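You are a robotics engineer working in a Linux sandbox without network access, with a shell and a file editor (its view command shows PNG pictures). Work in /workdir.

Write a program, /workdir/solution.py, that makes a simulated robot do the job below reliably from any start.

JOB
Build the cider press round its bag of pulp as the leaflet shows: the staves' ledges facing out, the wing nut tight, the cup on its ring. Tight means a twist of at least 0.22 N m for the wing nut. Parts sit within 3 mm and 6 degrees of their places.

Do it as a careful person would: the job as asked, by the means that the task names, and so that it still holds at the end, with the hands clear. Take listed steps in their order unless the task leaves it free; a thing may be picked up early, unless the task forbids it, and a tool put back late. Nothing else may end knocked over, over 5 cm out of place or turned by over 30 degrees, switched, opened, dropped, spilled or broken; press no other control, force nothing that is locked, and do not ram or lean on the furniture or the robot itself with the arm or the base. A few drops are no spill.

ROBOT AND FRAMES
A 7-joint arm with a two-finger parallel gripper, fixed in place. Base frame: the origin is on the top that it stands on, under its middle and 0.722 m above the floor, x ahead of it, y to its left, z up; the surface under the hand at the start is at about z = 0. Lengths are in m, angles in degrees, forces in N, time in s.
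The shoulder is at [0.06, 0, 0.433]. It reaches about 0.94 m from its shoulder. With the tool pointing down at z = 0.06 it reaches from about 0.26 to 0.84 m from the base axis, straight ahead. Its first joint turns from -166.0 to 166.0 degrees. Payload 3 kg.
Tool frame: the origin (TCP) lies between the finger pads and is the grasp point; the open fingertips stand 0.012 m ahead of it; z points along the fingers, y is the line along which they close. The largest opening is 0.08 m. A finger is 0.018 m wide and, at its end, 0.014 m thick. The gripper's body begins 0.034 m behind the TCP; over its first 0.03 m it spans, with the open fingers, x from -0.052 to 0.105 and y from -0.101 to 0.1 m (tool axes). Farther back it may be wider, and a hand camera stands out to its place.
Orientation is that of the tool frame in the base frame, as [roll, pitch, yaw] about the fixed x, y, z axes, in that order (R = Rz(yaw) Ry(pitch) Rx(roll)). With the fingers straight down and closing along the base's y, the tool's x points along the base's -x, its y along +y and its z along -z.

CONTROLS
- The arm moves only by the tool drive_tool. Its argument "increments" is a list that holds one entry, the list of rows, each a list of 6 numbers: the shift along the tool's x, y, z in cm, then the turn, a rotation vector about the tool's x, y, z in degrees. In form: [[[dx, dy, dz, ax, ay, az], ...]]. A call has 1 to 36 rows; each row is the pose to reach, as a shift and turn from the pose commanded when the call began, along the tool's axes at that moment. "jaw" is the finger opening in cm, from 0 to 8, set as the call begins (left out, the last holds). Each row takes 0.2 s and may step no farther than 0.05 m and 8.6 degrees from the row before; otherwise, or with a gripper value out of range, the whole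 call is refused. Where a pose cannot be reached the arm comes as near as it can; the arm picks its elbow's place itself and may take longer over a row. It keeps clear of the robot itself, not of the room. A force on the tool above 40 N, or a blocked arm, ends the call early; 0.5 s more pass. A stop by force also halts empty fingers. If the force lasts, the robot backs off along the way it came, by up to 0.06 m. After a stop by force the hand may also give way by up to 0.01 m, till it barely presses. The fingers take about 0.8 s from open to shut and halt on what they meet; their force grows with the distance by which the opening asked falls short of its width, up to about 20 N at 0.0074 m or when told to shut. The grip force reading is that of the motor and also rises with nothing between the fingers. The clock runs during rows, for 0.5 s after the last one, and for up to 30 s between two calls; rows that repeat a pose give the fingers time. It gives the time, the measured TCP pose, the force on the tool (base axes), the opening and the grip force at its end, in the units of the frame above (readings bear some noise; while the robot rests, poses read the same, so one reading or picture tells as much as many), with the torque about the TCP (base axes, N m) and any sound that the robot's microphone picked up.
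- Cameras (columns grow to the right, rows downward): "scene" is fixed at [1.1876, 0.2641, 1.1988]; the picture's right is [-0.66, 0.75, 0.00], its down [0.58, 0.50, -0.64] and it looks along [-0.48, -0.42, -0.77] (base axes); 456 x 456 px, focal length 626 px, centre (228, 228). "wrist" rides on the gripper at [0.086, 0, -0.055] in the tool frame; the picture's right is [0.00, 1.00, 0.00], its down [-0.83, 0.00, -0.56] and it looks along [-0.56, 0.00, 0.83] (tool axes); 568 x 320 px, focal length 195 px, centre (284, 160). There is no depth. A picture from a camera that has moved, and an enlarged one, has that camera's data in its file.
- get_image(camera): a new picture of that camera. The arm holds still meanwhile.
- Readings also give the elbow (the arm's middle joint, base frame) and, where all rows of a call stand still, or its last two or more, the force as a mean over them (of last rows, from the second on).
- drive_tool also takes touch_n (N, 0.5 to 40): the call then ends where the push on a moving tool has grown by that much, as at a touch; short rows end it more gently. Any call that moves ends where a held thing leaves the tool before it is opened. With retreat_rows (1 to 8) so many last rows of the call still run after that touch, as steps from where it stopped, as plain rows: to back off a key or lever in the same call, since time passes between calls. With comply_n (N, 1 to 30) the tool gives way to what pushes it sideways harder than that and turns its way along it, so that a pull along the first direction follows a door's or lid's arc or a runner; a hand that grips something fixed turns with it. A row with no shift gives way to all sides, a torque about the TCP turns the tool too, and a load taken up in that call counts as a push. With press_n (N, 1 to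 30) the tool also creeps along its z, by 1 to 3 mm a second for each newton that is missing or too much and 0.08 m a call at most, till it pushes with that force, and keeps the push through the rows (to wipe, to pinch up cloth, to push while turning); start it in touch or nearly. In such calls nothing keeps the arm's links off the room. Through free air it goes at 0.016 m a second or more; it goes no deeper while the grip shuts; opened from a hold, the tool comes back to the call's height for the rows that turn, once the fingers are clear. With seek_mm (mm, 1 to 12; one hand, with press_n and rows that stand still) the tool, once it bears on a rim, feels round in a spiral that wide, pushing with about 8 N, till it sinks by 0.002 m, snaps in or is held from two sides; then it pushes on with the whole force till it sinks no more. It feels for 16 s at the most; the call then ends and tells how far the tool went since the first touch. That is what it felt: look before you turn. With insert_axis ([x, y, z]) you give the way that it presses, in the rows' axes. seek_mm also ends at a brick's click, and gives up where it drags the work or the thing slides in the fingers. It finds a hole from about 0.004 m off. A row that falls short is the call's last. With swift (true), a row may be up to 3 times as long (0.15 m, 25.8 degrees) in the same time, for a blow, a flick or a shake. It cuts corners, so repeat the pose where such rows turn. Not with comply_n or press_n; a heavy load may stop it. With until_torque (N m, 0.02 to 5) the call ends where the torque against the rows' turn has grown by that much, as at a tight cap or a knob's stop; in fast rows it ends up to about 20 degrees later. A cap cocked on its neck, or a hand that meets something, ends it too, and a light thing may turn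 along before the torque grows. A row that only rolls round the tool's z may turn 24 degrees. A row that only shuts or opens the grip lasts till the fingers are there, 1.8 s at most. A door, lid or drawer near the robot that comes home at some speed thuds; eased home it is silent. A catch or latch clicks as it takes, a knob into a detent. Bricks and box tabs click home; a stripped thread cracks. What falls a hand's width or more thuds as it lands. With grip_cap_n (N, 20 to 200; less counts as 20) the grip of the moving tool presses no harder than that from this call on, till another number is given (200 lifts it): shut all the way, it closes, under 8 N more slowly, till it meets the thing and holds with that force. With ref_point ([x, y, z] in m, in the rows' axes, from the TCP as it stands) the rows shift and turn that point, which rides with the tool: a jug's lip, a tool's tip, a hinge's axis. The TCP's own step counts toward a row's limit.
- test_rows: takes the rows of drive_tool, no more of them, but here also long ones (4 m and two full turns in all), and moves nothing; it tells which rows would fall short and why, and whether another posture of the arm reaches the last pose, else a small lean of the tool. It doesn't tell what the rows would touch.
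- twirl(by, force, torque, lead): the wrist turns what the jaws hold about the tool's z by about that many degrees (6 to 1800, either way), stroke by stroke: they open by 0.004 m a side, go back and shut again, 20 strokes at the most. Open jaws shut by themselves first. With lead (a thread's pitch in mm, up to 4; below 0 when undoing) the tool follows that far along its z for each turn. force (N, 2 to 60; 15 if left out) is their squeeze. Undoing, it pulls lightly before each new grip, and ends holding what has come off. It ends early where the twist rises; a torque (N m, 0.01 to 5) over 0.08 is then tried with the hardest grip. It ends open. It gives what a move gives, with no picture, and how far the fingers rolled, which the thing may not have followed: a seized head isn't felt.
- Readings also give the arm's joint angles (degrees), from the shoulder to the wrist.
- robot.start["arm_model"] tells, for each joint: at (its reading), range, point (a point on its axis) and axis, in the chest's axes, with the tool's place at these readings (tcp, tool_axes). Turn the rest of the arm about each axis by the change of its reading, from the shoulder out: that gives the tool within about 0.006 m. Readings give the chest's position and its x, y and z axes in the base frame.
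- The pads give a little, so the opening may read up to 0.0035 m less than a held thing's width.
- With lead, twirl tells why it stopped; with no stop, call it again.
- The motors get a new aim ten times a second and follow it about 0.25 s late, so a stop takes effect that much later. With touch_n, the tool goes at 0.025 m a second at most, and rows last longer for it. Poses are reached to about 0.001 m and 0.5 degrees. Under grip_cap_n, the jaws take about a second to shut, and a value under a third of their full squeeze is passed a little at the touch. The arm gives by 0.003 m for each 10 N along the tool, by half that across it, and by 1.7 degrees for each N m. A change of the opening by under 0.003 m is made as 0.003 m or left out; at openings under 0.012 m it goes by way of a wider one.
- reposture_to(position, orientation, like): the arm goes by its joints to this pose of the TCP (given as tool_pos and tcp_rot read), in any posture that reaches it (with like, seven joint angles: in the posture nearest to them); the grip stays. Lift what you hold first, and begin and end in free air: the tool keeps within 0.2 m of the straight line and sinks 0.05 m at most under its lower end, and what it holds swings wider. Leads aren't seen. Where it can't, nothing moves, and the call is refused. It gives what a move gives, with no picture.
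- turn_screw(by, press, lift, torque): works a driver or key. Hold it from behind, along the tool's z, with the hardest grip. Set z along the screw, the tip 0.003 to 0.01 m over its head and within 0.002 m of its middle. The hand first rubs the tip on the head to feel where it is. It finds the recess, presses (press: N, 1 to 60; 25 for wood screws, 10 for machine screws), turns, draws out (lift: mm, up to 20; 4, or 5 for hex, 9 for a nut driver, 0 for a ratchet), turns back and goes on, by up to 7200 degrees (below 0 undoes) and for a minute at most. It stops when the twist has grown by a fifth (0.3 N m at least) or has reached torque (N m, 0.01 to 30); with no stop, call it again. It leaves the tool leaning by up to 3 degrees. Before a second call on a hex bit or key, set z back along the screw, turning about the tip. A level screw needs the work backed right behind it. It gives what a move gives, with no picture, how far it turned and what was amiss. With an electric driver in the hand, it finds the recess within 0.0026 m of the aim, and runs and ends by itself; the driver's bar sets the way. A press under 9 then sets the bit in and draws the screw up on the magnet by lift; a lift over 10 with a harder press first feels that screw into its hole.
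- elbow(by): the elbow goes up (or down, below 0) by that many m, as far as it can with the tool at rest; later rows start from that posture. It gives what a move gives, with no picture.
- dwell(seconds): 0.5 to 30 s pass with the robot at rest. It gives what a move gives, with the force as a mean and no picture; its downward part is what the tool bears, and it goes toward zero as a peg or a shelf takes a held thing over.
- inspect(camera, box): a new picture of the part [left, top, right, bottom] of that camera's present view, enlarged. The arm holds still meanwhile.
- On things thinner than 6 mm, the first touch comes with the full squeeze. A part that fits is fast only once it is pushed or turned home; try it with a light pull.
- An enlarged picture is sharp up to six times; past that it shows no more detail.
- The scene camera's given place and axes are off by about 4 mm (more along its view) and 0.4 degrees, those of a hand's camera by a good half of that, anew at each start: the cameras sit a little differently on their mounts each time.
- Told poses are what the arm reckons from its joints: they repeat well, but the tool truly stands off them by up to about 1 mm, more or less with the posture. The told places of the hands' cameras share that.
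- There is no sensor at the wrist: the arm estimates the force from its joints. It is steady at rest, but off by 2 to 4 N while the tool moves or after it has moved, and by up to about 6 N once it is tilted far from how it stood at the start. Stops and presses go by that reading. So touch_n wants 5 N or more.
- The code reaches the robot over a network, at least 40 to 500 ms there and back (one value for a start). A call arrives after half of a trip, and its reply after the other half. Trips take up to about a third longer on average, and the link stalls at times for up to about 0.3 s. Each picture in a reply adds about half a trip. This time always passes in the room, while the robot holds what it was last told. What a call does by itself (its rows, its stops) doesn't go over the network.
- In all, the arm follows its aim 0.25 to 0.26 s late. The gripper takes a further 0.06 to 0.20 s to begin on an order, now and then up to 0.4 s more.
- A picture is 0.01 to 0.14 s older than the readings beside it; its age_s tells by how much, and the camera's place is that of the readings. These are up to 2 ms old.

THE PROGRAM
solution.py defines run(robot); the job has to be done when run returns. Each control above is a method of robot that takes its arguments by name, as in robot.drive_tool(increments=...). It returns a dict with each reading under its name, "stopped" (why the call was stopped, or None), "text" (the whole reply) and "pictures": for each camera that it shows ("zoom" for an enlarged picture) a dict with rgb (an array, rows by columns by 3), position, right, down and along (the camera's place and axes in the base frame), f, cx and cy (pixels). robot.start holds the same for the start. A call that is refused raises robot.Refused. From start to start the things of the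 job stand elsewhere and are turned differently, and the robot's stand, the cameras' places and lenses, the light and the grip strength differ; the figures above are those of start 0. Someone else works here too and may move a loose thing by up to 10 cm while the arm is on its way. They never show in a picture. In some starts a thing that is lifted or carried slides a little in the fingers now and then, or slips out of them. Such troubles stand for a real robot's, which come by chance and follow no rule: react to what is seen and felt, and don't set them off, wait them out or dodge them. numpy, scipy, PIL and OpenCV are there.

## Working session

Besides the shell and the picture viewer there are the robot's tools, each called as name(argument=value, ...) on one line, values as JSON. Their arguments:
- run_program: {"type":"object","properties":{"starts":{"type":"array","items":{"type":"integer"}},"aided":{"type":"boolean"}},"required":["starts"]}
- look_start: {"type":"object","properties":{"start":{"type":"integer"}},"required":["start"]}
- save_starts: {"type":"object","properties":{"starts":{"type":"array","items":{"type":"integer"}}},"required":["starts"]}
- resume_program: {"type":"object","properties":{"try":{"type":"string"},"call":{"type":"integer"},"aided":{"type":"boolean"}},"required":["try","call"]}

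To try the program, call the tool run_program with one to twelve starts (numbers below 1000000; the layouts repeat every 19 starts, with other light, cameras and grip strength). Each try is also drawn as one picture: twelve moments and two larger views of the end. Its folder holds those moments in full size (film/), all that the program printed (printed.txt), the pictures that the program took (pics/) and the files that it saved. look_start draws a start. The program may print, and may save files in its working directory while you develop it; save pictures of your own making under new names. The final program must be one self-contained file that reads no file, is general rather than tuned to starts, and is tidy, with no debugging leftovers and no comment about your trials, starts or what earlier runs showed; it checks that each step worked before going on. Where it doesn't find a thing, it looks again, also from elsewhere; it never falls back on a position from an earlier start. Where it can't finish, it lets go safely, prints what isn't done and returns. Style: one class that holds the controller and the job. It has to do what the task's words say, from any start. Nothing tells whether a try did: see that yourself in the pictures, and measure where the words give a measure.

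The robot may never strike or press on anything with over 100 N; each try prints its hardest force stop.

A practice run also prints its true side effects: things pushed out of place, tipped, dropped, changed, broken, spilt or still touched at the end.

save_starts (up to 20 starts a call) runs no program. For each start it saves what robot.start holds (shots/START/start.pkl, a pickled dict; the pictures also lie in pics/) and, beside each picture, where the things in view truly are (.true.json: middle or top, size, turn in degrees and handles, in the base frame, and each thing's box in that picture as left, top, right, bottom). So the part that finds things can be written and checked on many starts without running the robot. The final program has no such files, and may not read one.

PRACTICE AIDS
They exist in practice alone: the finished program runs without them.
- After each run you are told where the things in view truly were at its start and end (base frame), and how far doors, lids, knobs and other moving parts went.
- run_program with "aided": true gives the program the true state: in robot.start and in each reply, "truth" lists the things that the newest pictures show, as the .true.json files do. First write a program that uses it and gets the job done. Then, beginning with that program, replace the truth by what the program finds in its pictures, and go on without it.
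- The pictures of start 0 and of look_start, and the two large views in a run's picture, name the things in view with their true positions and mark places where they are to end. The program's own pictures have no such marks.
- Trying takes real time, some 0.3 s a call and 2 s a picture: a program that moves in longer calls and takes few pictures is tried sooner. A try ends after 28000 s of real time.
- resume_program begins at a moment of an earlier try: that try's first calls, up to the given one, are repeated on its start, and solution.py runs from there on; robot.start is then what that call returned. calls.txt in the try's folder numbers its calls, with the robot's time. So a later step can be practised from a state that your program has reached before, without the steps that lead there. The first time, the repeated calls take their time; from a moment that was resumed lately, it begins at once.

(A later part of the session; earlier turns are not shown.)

```bash
cd /workdir && grep -n "^## state\|^== \|in seat\|Setback\|setback\|mishap\|slid" runs/050_start153/log.txt | cut -c1-150 | head -n 130
```

```text
15:== 84 stave seat [282.9 679.8   9. ][ 0.   0.  90.3] grip [ 7.  0. 90.][180.  10.   0.] [  59.   67.   22.   64.  -27.   63. -186.] [  25.   17.   
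64:  in seat [60.4  0.3 65.8][ 0.2  0.2 -0.3] [0.67, 0.5, 0.69] 41.83
65:## state 1 time 139.6 cpu 33
66:== 140 stave seat [217.9 668.1   9. ][   0.     0.  -147.1] grip [ 7.  0. 90.][180.   0.   0.] [80. 52. -3. 92.  4. 37. 42.] [-24.  27.  56. 149. -
96:  in seat [ 0.3 60.6 66.5][-0.1  0.2 90.2] [0.66, 0.31, 0.67] 41.85
97:## state 2 time 184.9 cpu 36
98:== 185 stave seat [154.8 671.7   9. ][  0.    0.  123.9] grip [ 8.5  0.  72. ][180.  10.   0.] [  50.   72.   48.   78.  -61.   66. -192.] [  24.  
130:  in seat [-60.2   0.1  65.3][ -0.1   0.1 179.5] [0.82, 0.57, 0.83] 41.51
131:## state 3 time 224.4 cpu 39
132:== 224 stave seat [276.3 599.5   9. ][   0.     0.  -170.1] grip [ 1.5  0.  90. ][180.  10.   0.] [ 78.  45.  -7. 107. -10.  24.  72.] [ 71.  20. 
180:  in seat [ -0.1 -60.9  66.5][ -0.1  -0.  -90.1] [0.75, 0.46, 0.77] 41.12
181:## state 4 time 284.1 cpu 45
182:== 284 stave seat [151.4 362.3   9. ][   0.     0.  -178.2] grip [ 8.5  0.  78. ][180.   0.   0.] [ 79.  26.   1. 155.  12.  -2.  66.] [-32.  25. 
214:  in seat [43.2 43.5 66.4][-0.2 -0.1 45.1] [0.72, 0.47, 0.72] 42.17
215:## state 5 time 333.5 cpu 49
216:== 334 stave stage [408.8 331.6   9. ][  0.    0.  163.5] grip [-2.  0. 90.][-180.   10. -180.] [  32.   31.   10.  134.    9.   21. -132.] [ 97. 
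236:== 373 stave seat [  1.5 617.5   0. ][ 0.   0.  90.5] grip [11.5  0.  72. ][180.  10.   0.] [  92.   52.    3.   95.   -3.   44. -174.] [  32.   2
269:  in seat [-43.7  43.6  66.4][  0.   -0.3 134.5] [0.72, 0.49, 0.72] 41.34
270:## state 6 time 413.8 cpu 59
271:== 414 stave stage [110.9 501.8   6.5][ 15.6 -90.    0. ] grip [10.  0. 72.][180.  50.   0.] [  35.   87.   61.  125. -126.   99.  -30.] [  81.   
290:== 456 stave seat [ 42.6 539.3   0. ][ 0.   0.  58.6] grip [10.  0. 72.][180.  10.   0.] [  89.   42.    1.  116.    9.   31. -156.] [  -6.   30. 
321:  in seat [-43.3 -43.2  65.7][   0.    -0.  -134.8] [0.84, 0.58, 0.84] 41.12
322:## state 7 time 498.6 cpu 67
323:== 499 stave stage [133.3 279.2   9. ][ 0.   0.  -8.7] grip [-2.  0. 90.][-180.   10. -180.] [101.  31.  -8. 144. 145. -10. -42.] [  98.   37.    
347:== 545 stave seat [-20.9 518.1   0. ][  0.    0.  -90.6] grip [11.5  0.  72. ][180.  10.   0.] [103.  38.  -3. 135.  -1.  -2.  12.] [  64.   15.  
383:  in seat [ 42.5 -42.8  66.3][ -0.3   0.5 -44.8] [0.81, 0.5, 0.79] 43.23
384:## state 8 time 594.8 cpu 83
385:== 595 hoop seat [419.2 588.    9. ][   0.     0.  -161.3] grip [83.  0. 17.][-180.  -20. -180.] [  78.   56.  -16.  107.  -26.    6. -102.] [ 61.
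416:  in seat [ -0.6   1.4 146.7][  -0.2    0.7 -179.7] [0.53, 0.54] 70.02
417:## state 9 time 640.2 cpu 86
418:== 640 half plate seat [198.5  92.6   9. ][  0.    0.  -92.1] grip [26.  20.  34.5][180.  20.  90.] [  10.   45.   -2.  143. -158.  -13.  -12.] [ 
444:  in seat [ -0.6   1.1 147.5][-0.5 -0.2 -2.2] [0.75, 0.75] 50.07
445:## state 10 time 691.6 cpu 91
446:== 692 half plate stage [198.4   7.7   9. ][  0.    0.  -91.1] grip [26. 28. 28.][180.  10.  90.] [  5.  40.   1. 151. 151.   1.  36.] [  95.   47
466:== 741 half plate seat [-28.5 497.9   0. ][-0.   0.   0.2] grip [26. 20. 33.][180.  20.  90.] [  93.   48.    3.  110.   -1.   42. -174.] [ 99.  2
523:Setback: the half plate slid in the fingers.
533:== 821 half plate seat [-13.9 543.5   0. ][ -0.    0.  -59.9] grip [26. 20. 33.][180.  20.  90.] [  80.   48.   11.  115.   18.   30. -138.] [101.
589:Setback: the half plate slid in the fingers.
599:== 901 half plate seat [ 28.  564.2   0. ][ -0.    0.  -61.3] grip [26. 20. 33.][-180.  -20.  -90.] [ 76.  49.  11. 111.  15.  33.  42.] [101.  24
625:  in seat [  0.4  -0.2 149.3][   0.4    0.1 -179.9] [0.84, 0.82] 62.77
626:## state 11 time 944.3 cpu 113
627:== 944 block seat [278.1 -12.7   9. ][ 0.   0.  89.3] grip [-20.   0.  18.][180.   0.   0.] [ -27.   39.    6.  149. -153.    9. -138.] [135. -60.
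659:  in seat [ -0.1  20.8 172. ][-0.1 -0.3  0. ] [0.84, 0.84, 0.36, 0.37, 0.5, 0.75, 0.55, 0.61] 36.15
660:## state 12 time 995.5 cpu 117
661:== 996 block DRAG [322.5  95.3   9. ][   0.     0.  -173.8] to [329.8  82.2  41. ][180.    0.  -83.8] 0.05 [  -0.   37.    5.  145. -129.    4.   
671:== 1021 block seat [326.8  88.2  13.4][   4.3   -0.5 -173.6] grip [-34.   0.  21.][180. -30.   0.] [ 13.  36.   3. 142.  -2.  32.  12.] [ 43.  12.
675:Setback: the hand has too little room at a block.
676:== 1031 block DRAG [326.7  92.8  12.9][   4.    -0.4 -173.8] to [327.2  93.5  47.2][-180.    20.   -95.8] 0.05 [ 111.   81.  -56.  160.  130.   87
683:Setback: a part was not where it had been.
692:== 1067 block seat [322.7  92.8   9. ][0.  0.  6.1] grip [34.  0. 21.][180.  10.   0.] [  15.   36.    4.  155.   13.   -1. -180.] [ -32.   40.   
723:  in seat [ -0.6 -20.1 172.7][ -0.2  -0.5 179.9] [0.8, 0.8, 0.34, 0.35, 0.82, 0.75, 0.54, 0.46] 32.63
724:## state 13 time 1120.3 cpu 142
728:  in seat [  0.   20.5 172.4][ 0.2 -0.7 -0.1] [0.85, 0.44, 0.47, 0.5, 0.84, 0.79, 0.55, 0.39] 38.95
732:  in seat [ -0.8 -20.4 172.9][  0.2  -0.2 179.6] [0.82, 0.57, 0.41, 0.46, 0.82, 0.77, 0.49, 0.47] 38.57
742:  in seat [ -0.4  18.7 173.5][0.1 0.2 0.4] [0.7, 0.78, 0.41, 0.47, 0.61, 0.69, 0.62, 0.37] 38.24
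746:  in seat [ -0.8 -17.5 173.1][   0.3    0.  -178.6] [0.48, 0.81, 0.26, 0.34, 0.6, 0.38, 0.34, 0.26] 33.65
747:== 1135 disc seat [ 48.3 274.    0. ][ 0.   0.  89.7] grip [ 0.   0.  16.5][180.  30.   0.] [  41.   50.   34.  143.  -59.   42. -138.] [ -20.   2
767:  in seat [ -0.7   0.  194.2][ -0.    0.1 179.8] [0.76, 0.76] 35.52
768:## state 14 time 1174.1 cpu 146
769:== 1174 cup seat [ 263.2 -153.5    9. ][ 0.   0.  86.5] grip [ 0.  0. 26.][180. -40.  60.] [-36.  37.  -0. 146.  -3.  37.   0.] [  4.  36.  13. 14
795:  in seat [116.6  54.2  18.5][  0.1  -0.1 179.9] [0.9, 0.9] 53.88
796:== 1223 wing nut stage [395.5 -25.7   9. ][   0.     0.  -106.2] grip [ 0.  0. 20.][180. -30. 155.] [ -90.   70.   38.  140. -135.   13. -162.] [ 
816:== 1273 wing nut seat [ 41.1 517.    0. ][  0.   0. 120.] grip [ 0.  0. 20.][-180.    0. -180.] [ 93.  46.  -1. 124.   3.   9. -30.] [ 126.  -70. 
852:  in seat [ -0.1  -0.  214.6][ 0.1  0.2 92.9] [0.82, 0.23] 76.76
856:  in seat [ -0.3   0.9 214.2][-0.1  0.1 92.9] [0.86, 0.86, 0.37, 0.39, 0.39, 0.36, 0.32, 0.29, 0.34, 0.29, 0.34, 0.87] 78.38
864:  in seat [ -0.2   0.9 213.4][  0.3   0.  -86.6] [0.86, 0.41, 0.48, 0.56, 0.53, 0.3, 0.33, 0.31, 0.37, 0.44, 0.39, 0.86] 69.31
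872:  in seat [ -0.3   1.  212.8][-0.2 -0.2 93.6] [0.84, 0.84, 0.43, 0.55, 0.53, 0.35, 0.29, 0.29, 0.39, 0.43, 0.41, 0.84] 69.4
880:  in seat [ -0.2   0.9 211.8][  0.2   0.  -86.6] [0.85, 0.4, 0.47, 0.53, 0.5, 0.35, 0.3, 0.3, 0.41, 0.43, 0.46, 0.85] 69.35
888:  in seat [ -0.2   0.9 211. ][-0.2 -0.  93.5] [0.86, 0.42, 0.44, 0.54, 0.51, 0.35, 0.31, 0.31, 0.37, 0.41, 0.45, 0.86] 69.43
896:  in seat [ -0.2   1.1 210.2][  0.    0.1 -86.8] [0.85, 0.38, 0.45, 0.54, 0.52, 0.34, 0.32, 0.33, 0.41, 0.41, 0.43, 0.85] 69.35
904:  in seat [ -0.3   1.1 209.5][-0.2 -0.1 93.7] [0.85, 0.42, 0.44, 0.53, 0.49, 0.36, 0.27, 0.34, 0.39, 0.44, 0.44, 0.86] 69.4
912:  in seat [ -0.3   1.  208.5][  0.2   0.1 -86.5] [0.84, 0.84, 0.48, 0.53, 0.5, 0.38, 0.36, 0.36, 0.39, 0.42, 0.44, 0.84] 69.39
920:  in seat [ -0.2   1.  207.8][-0.3 -0.1 93.6] [0.85, 0.43, 0.48, 0.52, 0.53, 0.35, 0.37, 0.38, 0.42, 0.4, 0.43, 0.85] 69.38
928:  in seat [ -0.3   1.  206.8][  0.2   0.1 -86.2] [0.84, 0.46, 0.46, 0.52, 0.52, 0.34, 0.37, 0.38, 0.4, 0.44, 0.45, 0.84] 70.02
936:  in seat [ -0.5   0.6 206.6][   0.3   -0.2 -122.3] [0.8, 0.81, 0.28, 0.34, 0.41, 0.55, 0.47, 0.35, 0.34, 0.32, 0.41, 0.41] 63.55
944:  in seat [ -0.3   0.4 206. ][   0.4    0.1 -158.2] [0.82, 0.82, 0.43, 0.3, 0.27, 0.31, 0.33, 0.43, 0.49, 0.5, 0.31, 0.82] 66.34
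952:  in seat [ -0.3   0.5 205.9][  0.1   0.2 165.6] [0.81, 0.81, 0.33, 0.37, 0.37, 0.37, 0.27, 0.26, 0.35, 0.41, 0.52, 0.81] 67.64
960:  in seat [ -0.2   0.5 206. ][ -0.    0.6 129.6] [0.8, 0.47, 0.35, 0.33, 0.31, 0.4, 0.4, 0.36, 0.3, 0.28, 0.36, 0.8] 57.1
968:  in seat [ -0.3   0.8 206. ][-0.2 -0.  93.9] [0.85, 0.85, 0.47, 0.54, 0.49, 0.34, 0.37, 0.36, 0.39, 0.4, 0.44, 0.85] 67.61
976:  in seat [ -0.3   0.7 205.7][-0.1  0.3 57.8] [0.76, 0.76, 0.3, 0.34, 0.32, 0.56, 0.55, 0.32, 0.32, 0.36, 0.37, 0.75] 58.34
984:  in seat [ -0.3   0.3 205.2][-0.5 -0.1 21.8] [0.82, 0.82, 0.45, 0.24, 0.24, 0.28, 0.29, 0.37, 0.5, 0.43, 0.32, 0.82] 66.79
992:  in seat [ -0.3   0.5 205.1][ -0.5  -0.3 -14.2] [0.82, 0.82, 0.27, 0.32, 0.31, 0.34, 0.26, 0.22, 0.28, 0.44, 0.53, 0.82] 68.14
1000:  in seat [ -0.1   0.7 205.3][  0.   -0.7 -35.3] [0.79, 0.79, 0.38, 0.33, 0.3, 0.44, 0.39, 0.44, 0.32, 0.29, 0.33, 0.45] 53.93
1002:## state 15 time 1650.8 cpu 178
1003:== 1651 slide [ 0.  0. 26.][-180.   40. -180.] 0.06 [ -54.   51.   30.  144. -132.  -15.   12.]
1017:  in seat [116.4   0.1  18.5][  0.1   0.2 179.4] [0.85] 62.52
1018:## state 16 time 1677.5 cpu 179
1072:## state 17 time 1770.4 cpu 230
```

```bash
cd /workdir && cat dev/p8_job.py
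```

```text
    # ------------------------------------------------------------ finding and measuring

    def calibrate(self, things, spreads, views, reaches):
        """Fits the things together with the place of the camera on its mount."""
        for reach in reaches:
            error = settle_poses(things, spreads, views, self.others(*things), reach * MM, leeway(3, 3, 0.3, 0.3), JITTER)
            self.mount = self.mount @ twisted(np.eye(4), error)
            for view in views:
                view.pose = view.told @ self.mount

    def find_mat(self, views):
        guess = guess_mat(views)
        mats = [make_thing("mat", guess @ turn(Z, yaw)) for yaw in (0, 180)]
        for mat in mats:
            search_pose(mat, views, self.things, leeway(8, 0, 0, 1), self.random)
            for reach in (0.012, 0.007):
                settle_poses([mat], [leeway(6, 0, 0, 1)], views, self.things, reach, view_spread=leeway(2, 2, 0.2, 0.2))
        self.mat = max(mats, key=lambda mat: edge_support(mat, views, self.things)[0])
        self.things.append(self.mat)
        self.calibrate([self.mat], [leeway(4, 0, 0, 0.5)], views, (8, 5, 3))
        log("mat", self.mat.pose[:3, 3], bearing(self.mat.pose[:3, 0]), edge_support(self.mat, views, self.others(self.mat)), twist_between(np.eye(4), self.mount))

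    def views_round(self, points, bearings, margin=0.01, distance=0.38):
        """Pictures of the points from several sides."""
        centre, views = points.mean(0), []
        for side in bearings:
            eyes = [centre + distance * unit(heading(side + aside) * slope + Z)
                    for slope in (0.6, 0.4) for aside in (0, -25, 25)]
            if self.face(centre, eyes, [0, -0.3, -0.3, -0.3, -0.6, -0.6]):
                views.append(self.snap(points, margin))
        return views

    def table_cells(self):
        return lattice(self.mat.pose @ shift(0, 0.12), 0.66, 0.38, CELL)

    def missing(self):
        counts = {name: count - sum(t.name == name for t in self.things) for name, (count, _) in PARTS.items()}
        return {name: count for name, count in counts.items() if count}

    def take_stock(self):
        """Finds the mat, the stand and the parts, and calibrates the hand's camera on them."""
        self.move(shift(z=max(0, 0.38 - self.tool[2, 3])) @ self.aim)
        views = self.survey()
        self.find_mat(views)
        for attempt in range(3):
            if self.missing():
                views = self.survey(0.04) if attempt else views
                self.things += find_parts(self.missing(), views, self.table_cells(), self.things, self.mat, self.random)
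        self.stand = next((t for t in self.things if t.name == "stand"), None)
        if not self.stand:
            raise Impasse("the stand was not found")
        near = self.views_round(carry(self.stand.pose, TRAY[:-1]), (0, 90, 180, 270))
        self.calibrate([self.mat, self.stand], [leeway(2, 0, 0, 0.2), leeway(3, 2, 1, 1)], views + near, (5, 3, 2, 1.5))
        self.footing, self.stand.lost = self.stand.pose, edge_support(self.stand, near, self.others(self.stand))[0] < LIKELY
        log("stand", show(self.stand.pose), edge_support(self.stand, near, self.others(self.stand)), twist_between(np.eye(4), self.mount))
        for thing in self.loose():
            grounded(refit(thing, views, self.things, leeway(1.5, 1, 1, 2), self.random), self.mat)
        for thing in self.loose():
            self.tell_ends(thing)
        self.things += [make_thing(name, NOWHERE) for name, count in self.missing().items() for _ in range(count)]

    def tell_ends(self, thing):
        """Looks at a lying stave from its sides, to tell its tongue from its foot."""
        if thing.name == "stave" and thing.pose[2, 2] < 0.97:
            along = bearing(thing.pose[:3, 2])
            views = self.views_round(corners_of(thing), (along + 90, along - 90), distance=0.27)
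            if views:
                self.confirm(thing, views, 1.0)

    def loose(self):
        return [t for t in self.others() if t.name in PARTS and t is not self.stand and not t.seat]

    def confirm(self, thing, views=None, bias=1.3, within=0.012):
        """Measures a loose part, by default from where the hand is, and notes if it is not there."""
        views = views or [self.snap(corners_of(thing), 0.02)]
        fit = examine(thing, views, self.others(thing), self.mat, self.random, bias)
        log("  confirm", thing.name, show(fit.pose), "moved", gap(thing.pose, fit.pose), "support", fit.support, fit.evidence)
        log_view("confirm", views[-1], [fit], self.others(thing))
        last, evidence = edge_support(fit, views[-1:], self.others(thing))
        moved = np.linalg.norm(middle_of(fit) - middle_of(thing))
        thing.lost = fit.support < LIKELY or last < 0.25 and evidence > 20 or moved > within
        thing.pose = thing.pose if thing.lost else fit.pose

    def look_round(self, views, skipped):
        """Checks that the loose parts near the camera, in wide pictures, are where they were."""
        for thing in self.loose():
            near = [v for v in views if gap(v.pose, thing.pose)[0] < 1.3 * MM * v.f and in_frame(v, corners_of(thing)).all()]
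            if near and thing is not skipped and not thing.lost:
                fit = refit(make_thing(thing.name, thing.pose), near, self.others(thing), leeway(1.5, 0.3, 0.3, 2), self.random)
                log("    round", thing.name, thing.pose[:3, 3], gap(thing.pose, fit.pose), fit.support, fit.evidence)
                thing.lost = fit.evidence > 20 and fit.support < 0.15
                thing.pose = grounded(fit, self.mat).pose if fit.evidence > 20 and fit.support > SURE else thing.pose

    def put(self, thing, at):
        """Notes where a thing is; what sits on the stand goes with it."""
        for rider in self.things:
            if rider.seat and thing is self.stand:
                rider.pose = at @ inverse(thing.pose) @ rider.pose
        thing.pose = at

    def occupant(self, seat):
        return next((t for t in self.things if t.seat is seat), None)

    def note_seat(self, part):
        """Notes in which seat, if in any, the part now sits as it should."""
        part.seat = None
        for seat in LEAFLET + BESIDE_RING * (not self.tight):
            if seat.name == part.name and not part.lost and not self.occupant(seat):
                errors = [misfit(seat, self.stand.pose @ place, part.pose) for place in (seat.pose, seat.ways[0][-1])]
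                part.seat = seat if np.less(errors, (0.0025, 5)).all(1).any() else part.seat

    def astray(self, part, distance, degrees):
        return np.greater(misfit(part.seat, self.stand.pose @ part.seat.pose, part.pose), (distance, degrees)).any()

    def sightings(self, name, last):
        """Ever wider looks for a lost thing: pictures, cells, the height up to which it may lie, and likely poses."""
        for span, first in () if last is None else ((130, 45), (200, 0)):
            centre, guesses = pose(carry(last, SHAPES[name].centre) * (X + Y)), [last]
            points = carry(centre, lathe((span, 20), sides=8) * MM)
            if gap(centre, self.stand.pose)[0] < 0.2:
                points = np.r_[points, carry(self.stand.pose, TRAY)]
                guesses = [last, *[self.stand.pose @ seat.pose for seat in LEAFLET if seat.name == name and not self.occupant(seat)]]
            guesses = [at @ turn(Z, a) for at in guesses for a in range(0, 180, 20 if name == "wing nut" else 180)]
            views = self.views_round(points, range(first, 360, 90), SHAPES[name].radius / 2, 0.42)
            yield views, lattice(centre, *[1.4 * span * MM] * 2, CELL), 0.245, guesses
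        for _ in range(2):
            yield self.survey(0.04), self.table_cells(), 0.1, []

    def find_again(self, thing):
        """Looks for a lost thing round where it was, and then over the whole table; doubtful finds get a close look.

        Each time that it has to be looked for again without having been in the fingers, a find is trusted less.
        """
        thing.seat, best = None, []
        for views, cells, height, guesses in self.sightings(thing.name, thing.last if thing.pose is NOWHERE else thing.pose):
            self.look_round(views, thing)
            known = [t for t in self.others(thing) if not t.lost and not (t.seat and thing is self.stand)]
            fits = find_lost(thing.name, guesses, views, cells, height, known, self.mat, self.random)
            log("  search", thing.name, len(views), [(show(t.pose), t.support) for t in fits])
            log_views("search", views, fits, known)
            for fit in list(fits):
                if not best_apart(fits, 1, CERTAIN):
                    views = self.views_round(corners_of(fit), range(20, 360, 90), 0.025, 0.3)
                    cells = lattice(pose(middle_of(fit) * (X + Y)), *[fit.shape.radius + 0.04] * 2, CELL)
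                    fits = [t for t in fits if t is not fit]
                    fits += find_lost(fit.name, [fit.pose], views, cells, middle_of(fit)[2] + 0.07, known, self.mat, self.random)
                    log("  close look", thing.name, len(views), [(show(t.pose), t.support) for t in fits])
                    log_views("close", views, best_apart(fits, 1, 0), known)
            best = best_apart(best + fits, 1, (LIKELY + SURE) / 2)
            if best_apart(best, 1, SURE + thing.doubt):
                break
        if not best:
            raise Impasse(f"a {thing.name} is not to be found")
        self.put(thing, best[0].pose)
        thing.lost, thing.doubt = False, thing.doubt + 0.1
        self.footing = thing.pose if thing is self.stand else self.footing
        self.tell_ends(thing)
        self.note_seat(thing)

    def measure_stand(self, across=1.0):
        """Fits the stand, with all that is on it, to a picture from the arm's present posture.

        One picture tells little of its tilt and height: they are kept from when it was seen from all sides.
        From low down the camera sees the board edge-on, which tells nothing.
        """
        if (self.tool @ CAMERA)[2, 3] < 0.08:
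            return
        view = self.snap(carry(self.stand.pose, TRAY) if self.tool[2, 3] > 0.15 else corners_of(self.stand))
        tray = shift(z=0.07)
        slid = twist_between(self.footing @ tray, self.stand.pose @ tray) * (1, 1, 0, 0, 0, 1)
        guess, others = twisted(self.footing @ tray, slid) @ inverse(tray), [t for t in self.things if t is not self.stand]
        fit = refit(make_thing("stand", guess), [view], others, leeway(across, 0.5, 0.05, across / 3), self.random)
        if fit.evidence < 25:
            return
        if fit.support < SURE:
            turned = [refit(make_thing("stand", guess @ turn(Z, yaw)), [view], others, leeway(4, 0.7, 0.2, 1.5), self.random)
                      for yaw in (0, -4, 4, -8, 8)]
            log("  stand wide", fit.support, [t.support for t in turned])
            fit = max([fit, *turned], key=lambda t: t.support + 0.08 * (t is fit))
        log("  stand moved", 1000 * twist_between(self.stand.pose, fit.pose), "support", fit.support, fit.evidence)
        log_view("stand", view, [fit], self.others(self.stand))
        if fit.support < POSSIBLE:
            self.stand.lost = True
            raise Mishap("the stand was not where it had been")
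        self.put(self.stand, fit.pose)

    def measure_held(self):
        """Measures how the part lies in the fingers; it must not have slid since this was last known.

        One picture tells depth poorly, so the hold that the part was taken in stands till it is clearly beaten.
        """
        part, before = self.held, self.hold
        part.pose = self.tool @ before
        view, fits = self.snap(corners_of(part)), []
        sag = unit(-view.tool[2, :3] * (X + Z) + 0.01 * Z) * MM
        slips = [pose(distance * sag) for distance in (9, 17, 25, 33)] + [turn(Y, a) for a in (-15, 15, -30, 30)]
        trials = [(self.known_hold, 0.25, 0.3, 0.11), (before, 1.5, 2.5, 0.05), (before, 4, 6, 0), (before, 9, 13, 0)]
        for hold, slide, swivel, credit in trials + [(slip @ before, 4, 6, -0.04) for slip in slips]:
            spread = leeway_in_hand(view.tool, (view.tool @ hold)[:3, 3], slide, swivel)
            fits.append(refit(make_thing(part.name, view.tool @ hold), [view], self.others(), spread, self.random))
            fits[-1].credit = credit
            if len(fits) > 1 and max(t.support for t in fits) > CERTAIN:
                break
        fit = max(fits, key=lambda t: t.support + t.credit)
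        log("  held", part.name, "change", 1000 * twist_between(inverse(self.hold), inverse(fit.pose) @ view.tool), "support", [t.support for t in fits], fit.evidence, self.width)
        log_view("held", view, [fit], self.others())
        part.pose, self.hold = fit.pose, inverse(view.tool) @ fit.pose
        self.known_hold = self.known_hold if fit is fits[0] else self.hold
        if np.greater(gap(inverse(before), inverse(self.hold)), (0.003, 4)).any():
            raise Mishap(f"the {part.name} slid in the fingers")

    # ------------------------------------------------------------ taking and putting

    def feel(self, target, stride=0.001, force=6):
        """Moves gently toward the target till something is touched; how far short of it the tool stopped."""
        self.move(target, stride=stride, touch_n=force)
        log("  feel", self.stopped, "short", 1000 * (self.tool[:3, 3] - target[:3, 3]), "force", self.force)
        return gap(self.tool, target)[0]

    def approach(self, thing, tool, opening, joints):
        """Brings the hand close to a pose at a loose part; that pose, as the part is then seen to lie."""
        planned = thing.pose
        self.jaws(opening)
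        self.travel(joints)
        self.look_round([self.snap()], thing)
        views = []
        for back, within in ((0.04, 0.012), (0.02, 0.004)):
            views.append(self.snap(corners_of(thing), 0.02))
            self.confirm(thing, views, within=within)
            if any(t.lost for t in self.things) or gap(planned, thing.pose)[1] > 20:
                raise Mishap("a part was not where it had been")
            target = thing.pose @ inverse(planned) @ tool
            if self.hand_room(target, opening, self.clutter(thing), 70) < 0.5 * MM:
                raise Mishap(f"the hand has too little room at a {thing.name}")
            self.above = target @ shift(z=-gap(self.above, target)[0])
            self.move(*[self.above] * (back > 0.03), target @ shift(z=-back), stride=0.015)
        return target

    def take(self, move):
        """Grips a part and lifts it."""
        thing, planned = move.thing, move.thing.pose
        tool = self.approach(thing, planned @ move.grip.pose, move.pick.opening, move.pick.joints[0])
        thing.lost = True
        if self.feel(tool, 0.002, 8) > 0.003:
            thing.lost, self.shunned = bool(self.stopped), [*self.shunned, tool]
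            raise Mishap(f"the fingers met something on their way to a {thing.name}")
< truncated lines 248-380 >
...rip off the hub's middle jolts the stack, so each grip is set by the side pushes felt in those before.
        The last strokes are short and quick, so that the parts under the nut have no time to creep.
        """
        grip = next(grip for grip in grips_for(nut.name) if grip.final)
        off = inverse(nut.pose @ grip.pose) @ self.aim
        if np.linalg.norm(off[:2, 3]) > 0.01 or angle(off[:3, 2], Z) > 5:
            self.hover([nut.pose @ grip.pose @ turn(Z, a) for a in range(0, 360, 30)], self.clutter(nut))
        driven, stalls, wary, aside = False, 0, 0, np.zeros(3)
        for _ in range(70):
            self.move(*self.rolls(STROKE[0] - self.joints[6]), swing=8)
            self.above, expected = self.aim, inverse(self.stand.pose) @ nut.pose
            self.measure_placed(nut, [make_thing(nut.name, nut.pose @ turn(Z, a)) for a in range(0, 180, 15)], 1.7, 6)
            self.check_seat(nut)
            seen = inverse(self.stand.pose) @ nut.pose
            low, lag = seen[2, 3] < NUT_LOW, (bearing(seen[:3, 0]) - bearing(expected[:3, 0])) % 180
            stalls = stalls + 1 if driven and 6 < lag < 160 else 0
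            log("    lag", (lag + 20) % 180 - 20, low, stalls, wary)
            if stalls > (0 if low else 1):
                self.tight = True
                return
            tool = min((nut.pose @ turn(Z, a) @ grip.pose for a in (0, 180)), key=lambda t: gap(t, self.aim)[1])
            tool = tool @ pose(aside.clip(-1.5, 1.5) * MM)
            self.jaws(0.04)
            self.move(tool @ shift(z=-0.03), tool @ shift(z=-0.008), stride=0.008)
            if self.feel(tool, 0.003, 8) > 0.003:
                raise Mishap("the fingers met something on their way to the wing nut")
            aside += 0.15 * Y * self.jaws(0).clip(-3, 3)
            tool, driven = self.tool, abs(self.width - grip.width) < 0.004
            if driven and (low or stalls or wary):
                self.move(self.aim @ turn(Z, 36), swing=20)
                log("    nudged", self.torque, self.width)
            elif driven:
                self.wind()
            driven, wary = driven and not self.stopped, 3 if self.stopped else max(wary - 1, 0)
            nut.pose = self.tool @ inverse(tool) @ nut.pose
            aside += 0.08 * X * self.jaws(0.04).clip(-4, 4)
            log("    aside", aside)
            self.move(self.aim @ shift(z=-0.03), stride=0.008)
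        raise Impasse("the wing nut does not come tight")

    def measure_placed(self, part, guesses, across=1.5, yaw=2):
        """Measures a part that was put on the press. The ring round the cup tells best where the stand is under that."""
        self.measure_stand()
        view = self.snap(corners_of(part))
        slid = [make_thing(part.name, guesses[0].pose @ shift(x * MM)) for x in (-9, -6, -3, 3, 6, 9) if part.name == "block"]
        fits = [refit(t, [view], self.others(part), leeway(across, 1, 0.7, yaw), self.random) for t in guesses + slid]
        fit = max(fits, key=lambda t: t.support * (1 if t is not fits[0] else 1.1 if slid else 1.5))
        log_view("seat", view, [fit], self.others(part))
        part.pose, part.lost = fit.pose, fit.support < 0.3 and fit.evidence > 10
        if part.name == "cup" and not part.lost:
            place = self.stand.pose @ LEAFLET[-1].pose
            ring = make_thing("ring", place @ shift(z=(inverse(place) @ part.pose)[2, 3]))
            refit(ring, [view], self.others(self.stand), leeway(2.5, 0, 0, 0), self.random)
            log("  ring", 1000 * (ring.pose - place)[:3, 3], ring.support, ring.evidence)
            if ring.support > SURE and ring.evidence > 15:
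                self.put(self.stand, pose((ring.pose - place)[:3, 3]) @ self.stand.pose)
        log("  in seat", show(inverse(self.stand.pose) @ fit.pose), [t.support for t in fits], fit.evidence)

    def check_seat(self, part):
        self.note_seat(part)
        if not part.seat:
            part.lost = True
            raise Mishap(f"a {part.name} does not sit as it should")

    def level_shift(self, part, start, end):
        """The shift along the stand's board that takes the part's middle from one pose to another."""
        axes = self.stand.pose[:3, :2]
        return axes @ axes.T @ (carry(end, part.shape.centre) - carry(start, part.shape.centre))

    def adjust(self, part, place, tool, drop, most=0.012):
        """Grips a part again as the hand left it at that pose, and slides it to its place, till it is seen to be there."""
        for attempt in range(3):
            error = np.linalg.norm(self.level_shift(part, part.pose, self.stand.pose @ place))
            if part.lost or not (1.3 + 0.25 * attempt) * MM < error < most or angle(part.pose[:3, 2], self.stand.pose[:3, 2]) > 4:
                return
            tool = pose(self.level_shift(part, tool @ self.hold, part.pose)) @ tool
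            self.move(tool @ shift(z=-0.03))
            if self.feel(tool, 0.003, 8) > 0.003:
                self.move(self.above)
                return
            self.jaws(0)
            centred = pose(tool[:3, 1] * (inverse(tool) @ self.tool)[1, 3]) @ part.pose
            self.held, self.hold = part, inverse(self.tool) @ centred
            for _ in range(2):
                step = self.level_shift(part, self.tool @ self.hold, self.stand.pose @ place)
                if np.linalg.norm(step) > 0.5 * MM and not self.stopped:
                    self.feel(pose(step) @ self.aim, max(0.001, np.linalg.norm(step) / 11), 8)
            tool = self.aim
            self.release(drop)
            self.measure_placed(part, [make_thing(part.name, part.pose)])

    def deliver(self, goal, seat):
        """Puts the held part in its seat or, if that is not the goal or can't be done now, on a free spot."""
        part = self.held
        drop = self.plan_drop(goal, seat)
        if not drop and self.shunned:
            raise Impasse(f"there is nowhere to put the {part.name} down")
        if not drop:
            self.lay_down()
            return
        log("  drop", "seat" if drop.goal.seat else "stage", "caution", self.caution, "room", drop.room, drop.joints[1].round())
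        self.travel(drop.joints[-1])
        self.measure_held()
        if not drop.goal.seat:
            self.set_down(drop)
            return
        way = [inverse(self.stand.pose) @ at for at in drop.way]
        self.measure_stand(1.5)
        self.move(self.over(way[0]))
        self.start_nut(way[1:]) if seat.name == "wing nut" else self.insert(way[1:])
        tool = self.aim
        self.release(drop)
        self.measure_placed(part, [*likenesses(make_thing(part.name, part.pose)), make_thing(part.name, self.stand.pose @ way[-1])])
        if part.name in ("half plate", "block", "cup"):
            self.adjust(part, way[-1], tool, drop)
        self.check_seat(part)

    def check_blocks(self, blocks):
        for block in blocks:
            self.measure_placed(block, [make_thing("block", at) for at in (block.pose, self.stand.pose @ block.seat.pose)])
            self.check_seat(block)

    def squeeze(self, blocks):
        """Pushes the two blocks together to their places, with a finger on the outer side of each."""
        clutter, opening, self.caution = self.clutter(*blocks), 0.076, 0.6
        tools = [self.stand.pose @ shift(z=0.196) @ turn(Z, yaw) @ turn(Y, lean) for yaw in (0, 180) for lean in range(140, 221, 10)]
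        self.jaws(opening)
        place = inverse(self.stand.pose) @ self.hover([t for t in tools if self.hand_room(t, opening, clutter, 70) > 0.003], clutter)
        self.check_blocks(blocks)
        for back in (0.035, 0.018):
            self.measure_stand()
            self.move(self.stand.pose @ place @ shift(z=-back), stride=0.008)
        if self.feel(self.stand.pose @ place, 0.002, 8) > 0.003:
            raise Mishap("the fingers met something on their way to the blocks")
        self.jaws(0.0565)
        log("  squeezed", self.width, self.force, self.reply["grip_force"])
        self.jaws(opening)
        self.move(self.aim @ shift(z=-0.03), self.above, stride=0.012)
        self.check_blocks(blocks)
        if any(self.astray(block, 0.0025, 5) for block in blocks):
            raise Mishap("the blocks did not close up")

    # ------------------------------------------------------------ the job

    def draw_back(self):
        """Takes the hand back into free air."""
        if self.held:
            self.jaws(0)
        if self.above is not None and gap(self.aim, self.above)[0] > 0.002:
            self.move(self.above, stride=0.01, touch_n=15)

    def recover(self):
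        """Draws the hand back and finds again whatever was lost from sight or from the fingers."""
        self.draw_back()
        for thing in self.others() * 2:
            if thing.lost:
                self.find_again(thing)

    def candidates(self, name, last):
        """The loose parts of that name: the one last moved, then those farthest from the robot."""
        return sorted((t for t in self.loose() if t.name == name),
                      key=lambda t: (not (last and t is last.thing), -np.linalg.norm(t.pose[:2, 3])))

    def fill(self, seat):
        """Brings a part to that seat, in as many moves and attempts as it takes."""
        move, self.shunned, setbacks = None, [], 0
        for _ in range(24):
            try:
                self.recover()
                if not self.held and not self.occupant(seat):
                    move, setbacks = self.plan(self.candidates(seat.name, move), seat, move), 0
                    log_move(self, move, seat)
                    move.do(move)
                if self.held:
                    self.deliver(move.goal if setbacks < 4 else None, seat)
                if self.occupant(seat) and seat.name == "wing nut" and not self.tight:
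                    self.tighten(self.occupant(seat))
                if self.occupant(seat):
                    return
            except (Mishap, ValueError, self.robot.Refused) as mishap:
                print(f"Setback: {mishap}.")
                log_trace(mishap)
                setbacks += 1
                if move and move.goal and not self.held and not move.thing.lost:
                    self.shunned.append(move.thing.pose @ move.grip.pose)
            except Impasse:
                if not self.shunned:
                    raise
                self.shunned = []
        raise Impasse(f"no {seat.name} could be brought to its place")

    def close_up(self, seats):
        """The blocks are set down wide, to leave room for a finger between them; this brings them to their places."""
        for _ in range(4):
            for seat in seats:
                self.fill(seat)
            try:
                return self.squeeze([self.occupant(seat) for seat in seats])
            except (Mishap, Impasse, self.robot.Refused) as mishap:
                print(f"Setback: {mishap}.")

    def stand_by(self, cup):
        """Stands the cup beside its ring, so that its step is short: parts under a tight nut may creep meanwhile."""
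        slides = [self.plan_slide(self.stand.pose @ spot.pose, self.clutter(cup)) for spot in BESIDE_RING]
        costs = [slide.cost + slide.grip.cost if slide else np.inf for slide in slides]
        try:
            if any(slides):
                self.fill(BESIDE_RING[np.argmin(costs)])
        except Impasse as reason:
            print(f"Setback: {reason}.")

    def slide_home(self, cup):
        """Slides the cup onto its ring, if it stands beside it."""
        slide, cup.seat = cup.seat and self.plan_slide(cup.pose, self.clutter(cup)), None
        try:
            if slide:
                log("== %.0f" % self.reply["time"], "slide", show(slide.grip.pose), slide.opening, slide.joints[-1].round())
                tool = self.approach(cup, cup.pose @ slide.grip.pose, slide.opening, slide.joints[-1])
                self.grip, self.hold = slide.grip, inverse(slide.grip.pose)
                self.measure_stand()
                self.adjust(cup, LEAFLET[-1].pose, tool, slide, 0.07)
                self.check_seat(cup)
        except (Mishap, self.robot.Refused) as mishap:
            print(f"Setback: {mishap}.")

    def inspect_press(self):
        """Measures the stand and all parts on it from four sides, and notes those that do not sit as they should."""
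        views = self.views_round(carry(self.stand.pose, np.r_[TRAY, [(0.145, 0, 0.02)]]), range(0, 360, 90), distance=0.3)
        stand = refit(make_thing("stand", self.stand.pose), views, self.others(self.stand), leeway(1.5, 1, 0.2, 0.5), self.random)
        self.put(self.stand, stand.pose)
        for part in [t for t in self.things if t.seat]:
            refit(part, views, self.others(part), leeway(2.2, 1, 0.7, 3), self.random)
            log("  final", part.name, show(inverse(self.stand.pose) @ part.pose), misfit(part.seat, self.stand.pose @ part.seat.pose, part.pose), part.support, part.evidence)
            if part.evidence > 40 and (part.support < 0.15 or self.astray(part, 0.003, 6)):
                part.seat, part.lost = None, True
        log_views("final", views, [t for t in self.things if t.seat], self.things)

    def build(self):
        self.take_stock()
        cup = next(t for t in self.things if t.name == "cup")
        for seat in LEAFLET:
            if seat.name == "disc":
                self.close_up([other for other in LEAFLET if other.name == "block"])
            elif seat.name == "wing nut":
                self.stand_by(cup)
            elif seat.name == "cup":
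                self.slide_home(cup)
            self.fill(seat)
            log_state(self)
        self.inspect_press()
        self.fill(LEAFLET[-1])

    def let_go(self):
        """Sets down what is still in the fingers, on a free spot or else right under them, and draws back."""
        for attempt in range(4):
            try:
                self.draw_back()
                if self.held and attempt < 2:
                    self.deliver(None, next(seat for seat in LEAFLET if seat.name == self.held.name))
                elif self.held:
                    self.lay_down()
                return
            except Exception as reason:
                print(f"Setback: {reason}.")
                log_trace(reason)

    def work(self):
        """Does the job, ends with the hand empty and clear, and tells what is not done."""
        try:
            self.build()
        except Exception as reason:
            print(f"Stopped: {reason}.")
            log_trace(reason)
        self.let_go()
        missing = [f"{seat.name} not in its place" for seat in LEAFLET if not self.occupant(seat)]
        missing += ["wing nut not tight"] * (not self.tight)
        print("Not done: " + ", ".join(missing) + "." if missing else "The press is built and its wing nut is tight.")
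        log_state(self)
        log_truth(self)


def run(robot):
    CiderPress(robot).work()
```

```bash
cd /workdir && ls runs/050_start153 | grep -v "png$\|pk$" | head -20; cat runs/050_start153/printed.txt | tail -n 20 | cut -c1-300; sed -n 385,445p runs/050_start153/log.txt | cut -c1-160 | grep -v "view\|swing"; cat tools/chk2.py
```

```text
calls.txt
film
log.txt
pics
printed.txt
solution.py
Setback: the half plate slid in the fingers.
Setback: the half plate slid in the fingers.
Setback: the hand has too little room at a block.
Setback: a part was not where it had been.
Not done: stave not in its place.
== 595 hoop seat [419.2 588.    9. ][   0.     0.  -161.3] grip [83.  0. 17.][-180.  -20. -180.] [  78.   56.  -16.  107.  -26.    6. -102.] [ 61.  17.  -2. 137
  confirm hoop [419.2 586.6   9. ][   0.     0.  -161.3] moved [0.0013, 0.0587] support 0.74 68.1
  confirm hoop [418.3 587.1   9. ][   0.     0.  -161.7] moved [0.0011, 0.42] support 0.75 136.82
  feel None short [ 0.51  0.16 -0.1 ] force [0.1 2.  1.4]
  gripped 0.0137 0.014 36.1 [-0.3  1.8  1.6]
  held hoop change [ -0.11   0.24   2.61   6.82 -50.93   3.52] support [0.73, 0.85] 85.0 0.0137
  drop seat caution 1.0 room 0.0063 [ 55.  16.   4. 139. -14.  41. -18.]
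  held hoop change [-0.01 -0.01  0.02 -2.67 -0.9  -2.03] support [0.84, 0.84] 84.0 0.0137
  stand moved [-0.69 -1.64 -0.12 -0.18 -0.19  2.75] support 0.85 99.42
  held hoop change [0.   0.01 0.   0.45 0.31 0.83] support [0.86, 0.87] 84.0 0.0137
  stand moved [ 0.32 -0.01  0.46  0.11  0.15  0.17] support 0.86 52.23
  line up [-0.77  0.32  0.18] [-0.21  0.15  0.24]
  held hoop change [ 0.   -0.    0.    0.18  0.07  0.17] support [0.85, 0.85] 85.0 0.0137
  stand moved [-0.01 -0.1  -0.11 -0.03 -0.05  0.96] support 0.87 50.27
  line up [-0.41 -0.27 -0.37] [-0.01  0.15 -0.29]
  feel None short [0.61 0.69 2.18] force [-0.2 -0.7  3.9]
  seated? [ 0.67  0.41 -1.82] 0 0
  stand moved [-0.28  0.29 -0.27 -0.17  0.03 -1.91] support 0.87 132.69
  in seat [ -0.6   1.4 146.7][  -0.2    0.7 -179.7] [0.53, 0.54] 70.02
## state 9 time 640.2 cpu 86
== 640 half plate seat [198.5  92.6   9. ][  0.    0.  -92.1] grip [26.  20.  34.5][180.  20.  90.] [  10.   45.   -2.  143. -158.  -13.  -12.] [ -49.   44.   7
    round half plate [0.2  0.01 0.01] [0.0016, 0.44] 0.82 68.43
  confirm half plate [199.7  89.7   9. ][  0.   0. -91.] moved [0.0031, 1.11] support 0.83 61.68
  confirm half plate [199.3  89.8   9. ][  0.    0.  -90.9] moved [0.0004, 0.0594] support 0.88 101.93
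  feel None short [-0.23  0.22 -0.  ] force [ 0.1 -1.1  1.8]
  gripped 0.0129 0.014 36.6 [ 0.2 -1.3  1.8]
  held half plate change [-0.23 -0.05  0.1  -3.89  5.32 -4.56] support [0.75, 0.75] 32.44 0.0129
  drop seat caution 1.0 room 0.0018 [ -48.   44.   77.  151.  -45.   48. -108.]
refused [-11.8  10.3  64.2 134.4 -97.1  -9.3 -67.4] [-38.73  25.93  87.75 135.9  -59.66  32.57 -90.7 ] 2
  held half plate change [ 0.03  0.01 -0.01  0.24 -0.04  1.32] support [0.75, 0.76] 32.64 0.0129
  stand moved [-0.56 -0.81 -0.38  0.09 -0.23  1.92] support 0.86 156.85
  held half plate change [-0.01 -0.01  0.02 -0.65  1.05 -0.02] support [0.75, 0.76] 33.03 0.0129
  stand moved [ 0.13  0.05  0.26 -0.49  0.4  -0.78] support 0.86 179.85
  line up [ 0.0753 -0.0006  0.0847] [ 0.06  0.14 -0.04]
  feel stopped in row 33: TOUCH short [0.08 0.51 5.  ] force [ 1.2 -1.2 -0.3]
  seated? [0.22 0.38 1.  ] 0 0
  stand moved [ 0.21 -0.23 -0.54  0.13  0.05 -1.75] support 0.87 255.75
  in seat [ -0.6   1.1 147.5][-0.5 -0.2 -2.2] [0.75, 0.75] 50.07
## state 10 time 691.6 cpu 91
"""stdin: start; stand x y z yaw; 8 staves x y z; hoop x y z; 2 plates; 2 blocks; disc; cup (mm). Errors in the (tilted) stand's frame."""
import sys,numpy as np
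for l in sys.stdin:
    v=np.array(l.replace(';',' ').split(),float)
    if not len(v): continue
    n,st,yaw,P=v[0],v[1:4],np.radians(v[4]),v[5:].reshape(-1,3); S=P[:8]; c=S.mean(0)
    g=np.linalg.lstsq(S[:,:2]-c[:2],S[:,2]-c[2],rcond=None)[0]; z=np.r_[-g,1]/np.linalg.norm(np.r_[-g,1])
    b=np.arctan2(*(S-c)[:,1::-1].T); yaw+=np.mean((b-yaw+np.pi/8)%(np.pi/4)-np.pi/8)
    x=np.array([np.cos(yaw),np.sin(yaw),0]); x-=z*(x@z); R=np.array([x,np.cross(z,x),z]); Q=(P-c)@R.T; o=(st-c)@R.T-(27.5,0,0)
    Q[:,:2]-=o[:2]/4
    e=[np.abs(np.hypot(*Q[:8,:2].T)-60.7).max(),np.hypot(*Q[8,:2]),*[np.hypot(abs(q[0])-29.3,q[1]) for q in Q[9:11]],*[np.hypot(abs(q[1])-18,q[0]) for q in Q[11:13]],np.hypot(*Q[13,:2]),np.hypot(Q[14,0]-117,Q[14,1])]
    print('%d tilt %.1f | stave %.1f hoop %.1f plates %.1f %.1f blocks %.1f %.1f disc %.1f cup %.1f'%(n,np.degrees(np.arccos(z[2])),*e),'| z',(Q[8:,2]+119).round().astype(int).tolist())
```

```bash
cd /workdir && sed -n 246,382p dev/p8_job.py
```

```text
            thing.lost, self.shunned = bool(self.stopped), [*self.shunned, tool]
            raise Mishap(f"the fingers met something on their way to a {thing.name}")
        self.jaws(0)
        log("  gripped", self.width, move.grip.width, self.reply["grip_force"], self.force)
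        if abs(self.width - move.grip.width + MM) > min(0.0035, 0.5 * move.grip.width):
            self.jaws(move.pick.opening)
            raise Mishap(f"the fingers did not close on a {thing.name} as they should")
        self.held, self.grip, self.hold = thing, move.grip, inverse(self.tool) @ thing.pose
        self.hold = self.known_hold = shift(y=-carry(self.hold, move.grip.contact)[1]) @ self.hold
        lift = [thing.pose @ inverse(planned) @ at @ inverse(self.hold) for at in move.pick.way[-2::-1]]
        thing.lost, thing.doubt, self.above = False, 0.0, lift[-1]
        self.move(*lift, stride=0.015)
        self.measure_held()

    def drag(self, move):
        """Drags a part over the ground with the fingertips pressed on its top."""
        thing = move.thing
        start = self.approach(thing, move.tools[0], move.opening, move.joints[0])
        thing.lost, self.shunned = True, [*self.shunned, start]
        if self.feel(shift(z=-0.005) @ start) > 0.012 or not self.stopped:
            raise Mishap(f"the fingers did not come down on a {thing.name} as they should")
        tools = [self.aim @ inverse(move.tools[0]) @ tool for tool in move.tools]
        self.move(*tools[1:], stride=0.002, swing=2, press_n=8)
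        log("  dragged", self.stopped, self.force)
        self.above, thing.pose = self.aim @ shift(z=-0.08), self.aim @ inverse(tools[0]) @ thing.pose
        self.move(shift(z=0.006) @ self.aim, self.above, stride=0.015)
        self.confirm(thing)

    def rake(self, move):
        """Lets the hoop down behind a part that lies too far out and draws that in, or first sets the hoop down more handily."""
        self.take(move.fetch)
        if not move.fetch.goal.ways:
            self.deliver(move.fetch.goal, None)
            return
        self.travel(move.fetch.drop.joints[-1])
        self.measure_held()
        start, above, behind, end = (at @ inverse(self.hold) for at in move.fetch.drop.way)
        self.move(start, above, stride=0.015)
        move.thing.lost = True
        if self.feel(behind, 0.003, 8) < 0.006:
            move.thing.pose = move.end
            self.feel(pose((self.aim - behind)[:3, 3]) @ end, 0.004, 8)
        self.above = shift(z=0.1) @ self.aim
        self.move(self.above, stride=0.015)

    def release(self, drop):
        """Lets go of the part and draws the hand back."""
        part, self.held = self.held, None
        part.pose, self.above = self.tool @ self.hold, self.aim @ shift(z=-drop.back)
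        self.jaws(drop.opening)
        self.move(self.aim @ shift(z=-0.03), stride=0.006)
        self.move(self.above)

    def set_down(self, drop):
        """Stands the held part on a free spot."""
        part, way = self.held, drop.way
        self.move(*[at @ inverse(self.hold) for at in [*way[:-1], shift(z=0.02) @ way[-1]][:len(way)]], stride=0.015)
        self.feel(shift(z=0.004) @ way[-1] @ inverse(self.hold), 0.004, 8)
        self.feel(shift(z=-0.004) @ way[-1] @ inverse(self.hold), force=5)
        self.release(drop)
        self.confirm(part)

    def lay_down(self):
        """Sets the held part down right under the fingers, where no better spot can be reached."""
        self.held.lost = True
        self.feel(shift(z=-self.aim[2, 3]) @ self.aim, 0.005)
        self.release(Record(back=0.08, opening=self.width + 0.012))

    def over(self, place):
        """The tool's pose that has the held part at a pose in the stand's frame."""
        return self.stand.pose @ place @ inverse(self.hold)

    def line_up(self, place):
        """Brings the held part to a pose in the stand's frame, by what the camera sees of both."""
        for attempt in range(5):
            self.move(pose(RUN_UP) @ self.over(place), stride=0.012)
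            self.move(self.over(place), stride=0.003, rest=1)
            self.measure_held()
            self.measure_stand()
            error = twist_between(self.stand.pose @ place, self.held.pose)
            log("  line up", 1000 * error[:3], np.degrees(error[3:]))
            if np.linalg.norm(error[:2]) < (0.5 + 0.1 * attempt) * MM and np.linalg.norm(error[3:]) < np.radians(1):
                return

    def insert(self, way):
        """Takes the held part down the way, given in the stand's frame, till it is felt to be home.

        Where it bears on a rim it is lifted and tried a little aside, mostly along the camera's line of sight.
        """
        for ahead, aside in PECKS:
            sight = bearing((inverse(self.stand.pose) @ self.aim)[:3, :3] @ (self.hold[:3, 3] - CAMERA[:3, 3]))
            self.line_up(pose((ahead * heading(sight) + aside * heading(sight + 90)) * MM) @ way[0])
            for place in way[1:-1]:
                self.feel(self.over(place), 0.003, 8)
            home = self.over(way[-1])
            below = pose((self.aim - home)[:3, 3] * (X + Y) * (len(way) < 3) - 0.004 * Z) @ home
            self.feel(below, force=8)
            if 0.003 < (self.tool - home)[2, 3] < 0.55 * (way[-2] - way[-1])[2, 3]:
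                self.feel(below, force=10)
            log("  seated?", 1000 * (self.tool[:3, 3] - home[:3, 3]), ahead, aside)
            if gap(self.tool, home)[0] < 0.003 + 0.001 * np.hypot(ahead, aside) / 2 or self.tool[2, 3] < home[2, 3]:
                return
            self.move(*map(self.over, way[-2::-1]), stride=0.005)
        raise Mishap(f"the {self.held.name} would not go home")

    def rolls(self, degrees, lead=0.0):
        """Poses that roll the tool about its own axis, and advance it by the lead for each turn."""
        return [self.aim @ shift(z=lead * a / 360) @ turn(Z, a) for a in np.linspace(0, degrees, 4)[1:]]

    def start_nut(self, way):
        """Sets the nut on the spindle with the wrist wound back, and turns it into the thread."""
        self.move(*self.rolls(STROKE[0] - 90 - self.joints[6]), swing=8)
        self.above, yaw = self.aim, bearing((inverse(self.stand.pose) @ self.aim @ self.hold)[:3, 0])
        self.insert([pose(place[:3, 3]) @ turn(Z, yaw) for place in way])
        self.wind()

    def wind(self):
        """Turns the gripped nut on to the end of the wrist's stroke, unless the twist rises."""
        self.move(*self.rolls(STROKE[1] - self.joints[6], PITCH), swing=5.2, until_torque=0.6)
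        log("    wound", bool(self.stopped), self.force, self.torque, self.joints[6], self.width)

    def hover(self, tools, clutter):
        """Takes the hand into the free air behind the handiest of those poses, and returns that one."""
        options = [(self.strain(rows).max() + 8 * (1 + tool[2, 2]), rows[0], tool) for tool in tools
                   for rows in [self.reach(clutter, tool @ shift(z=-0.06), tool)] if rows is not None]
        if not options:
            raise Impasse("the top of the press is out of reach")
        _, joints, tool = min(options, key=lambda option: option[0] + np.abs(option[1] - self.joints).max() / 300)
        self.travel(joints)
        return tool

    def tighten(self, nut):
        """Turns the nut down till the fingers slide round its hub, which takes about twice the twist that is asked.

        A grip off the hub's middle jolts the stack, so each grip is set by the side pushes felt in those before.
        The last strokes are short and quick, so that the parts under the nut have no time to creep.
        """
```

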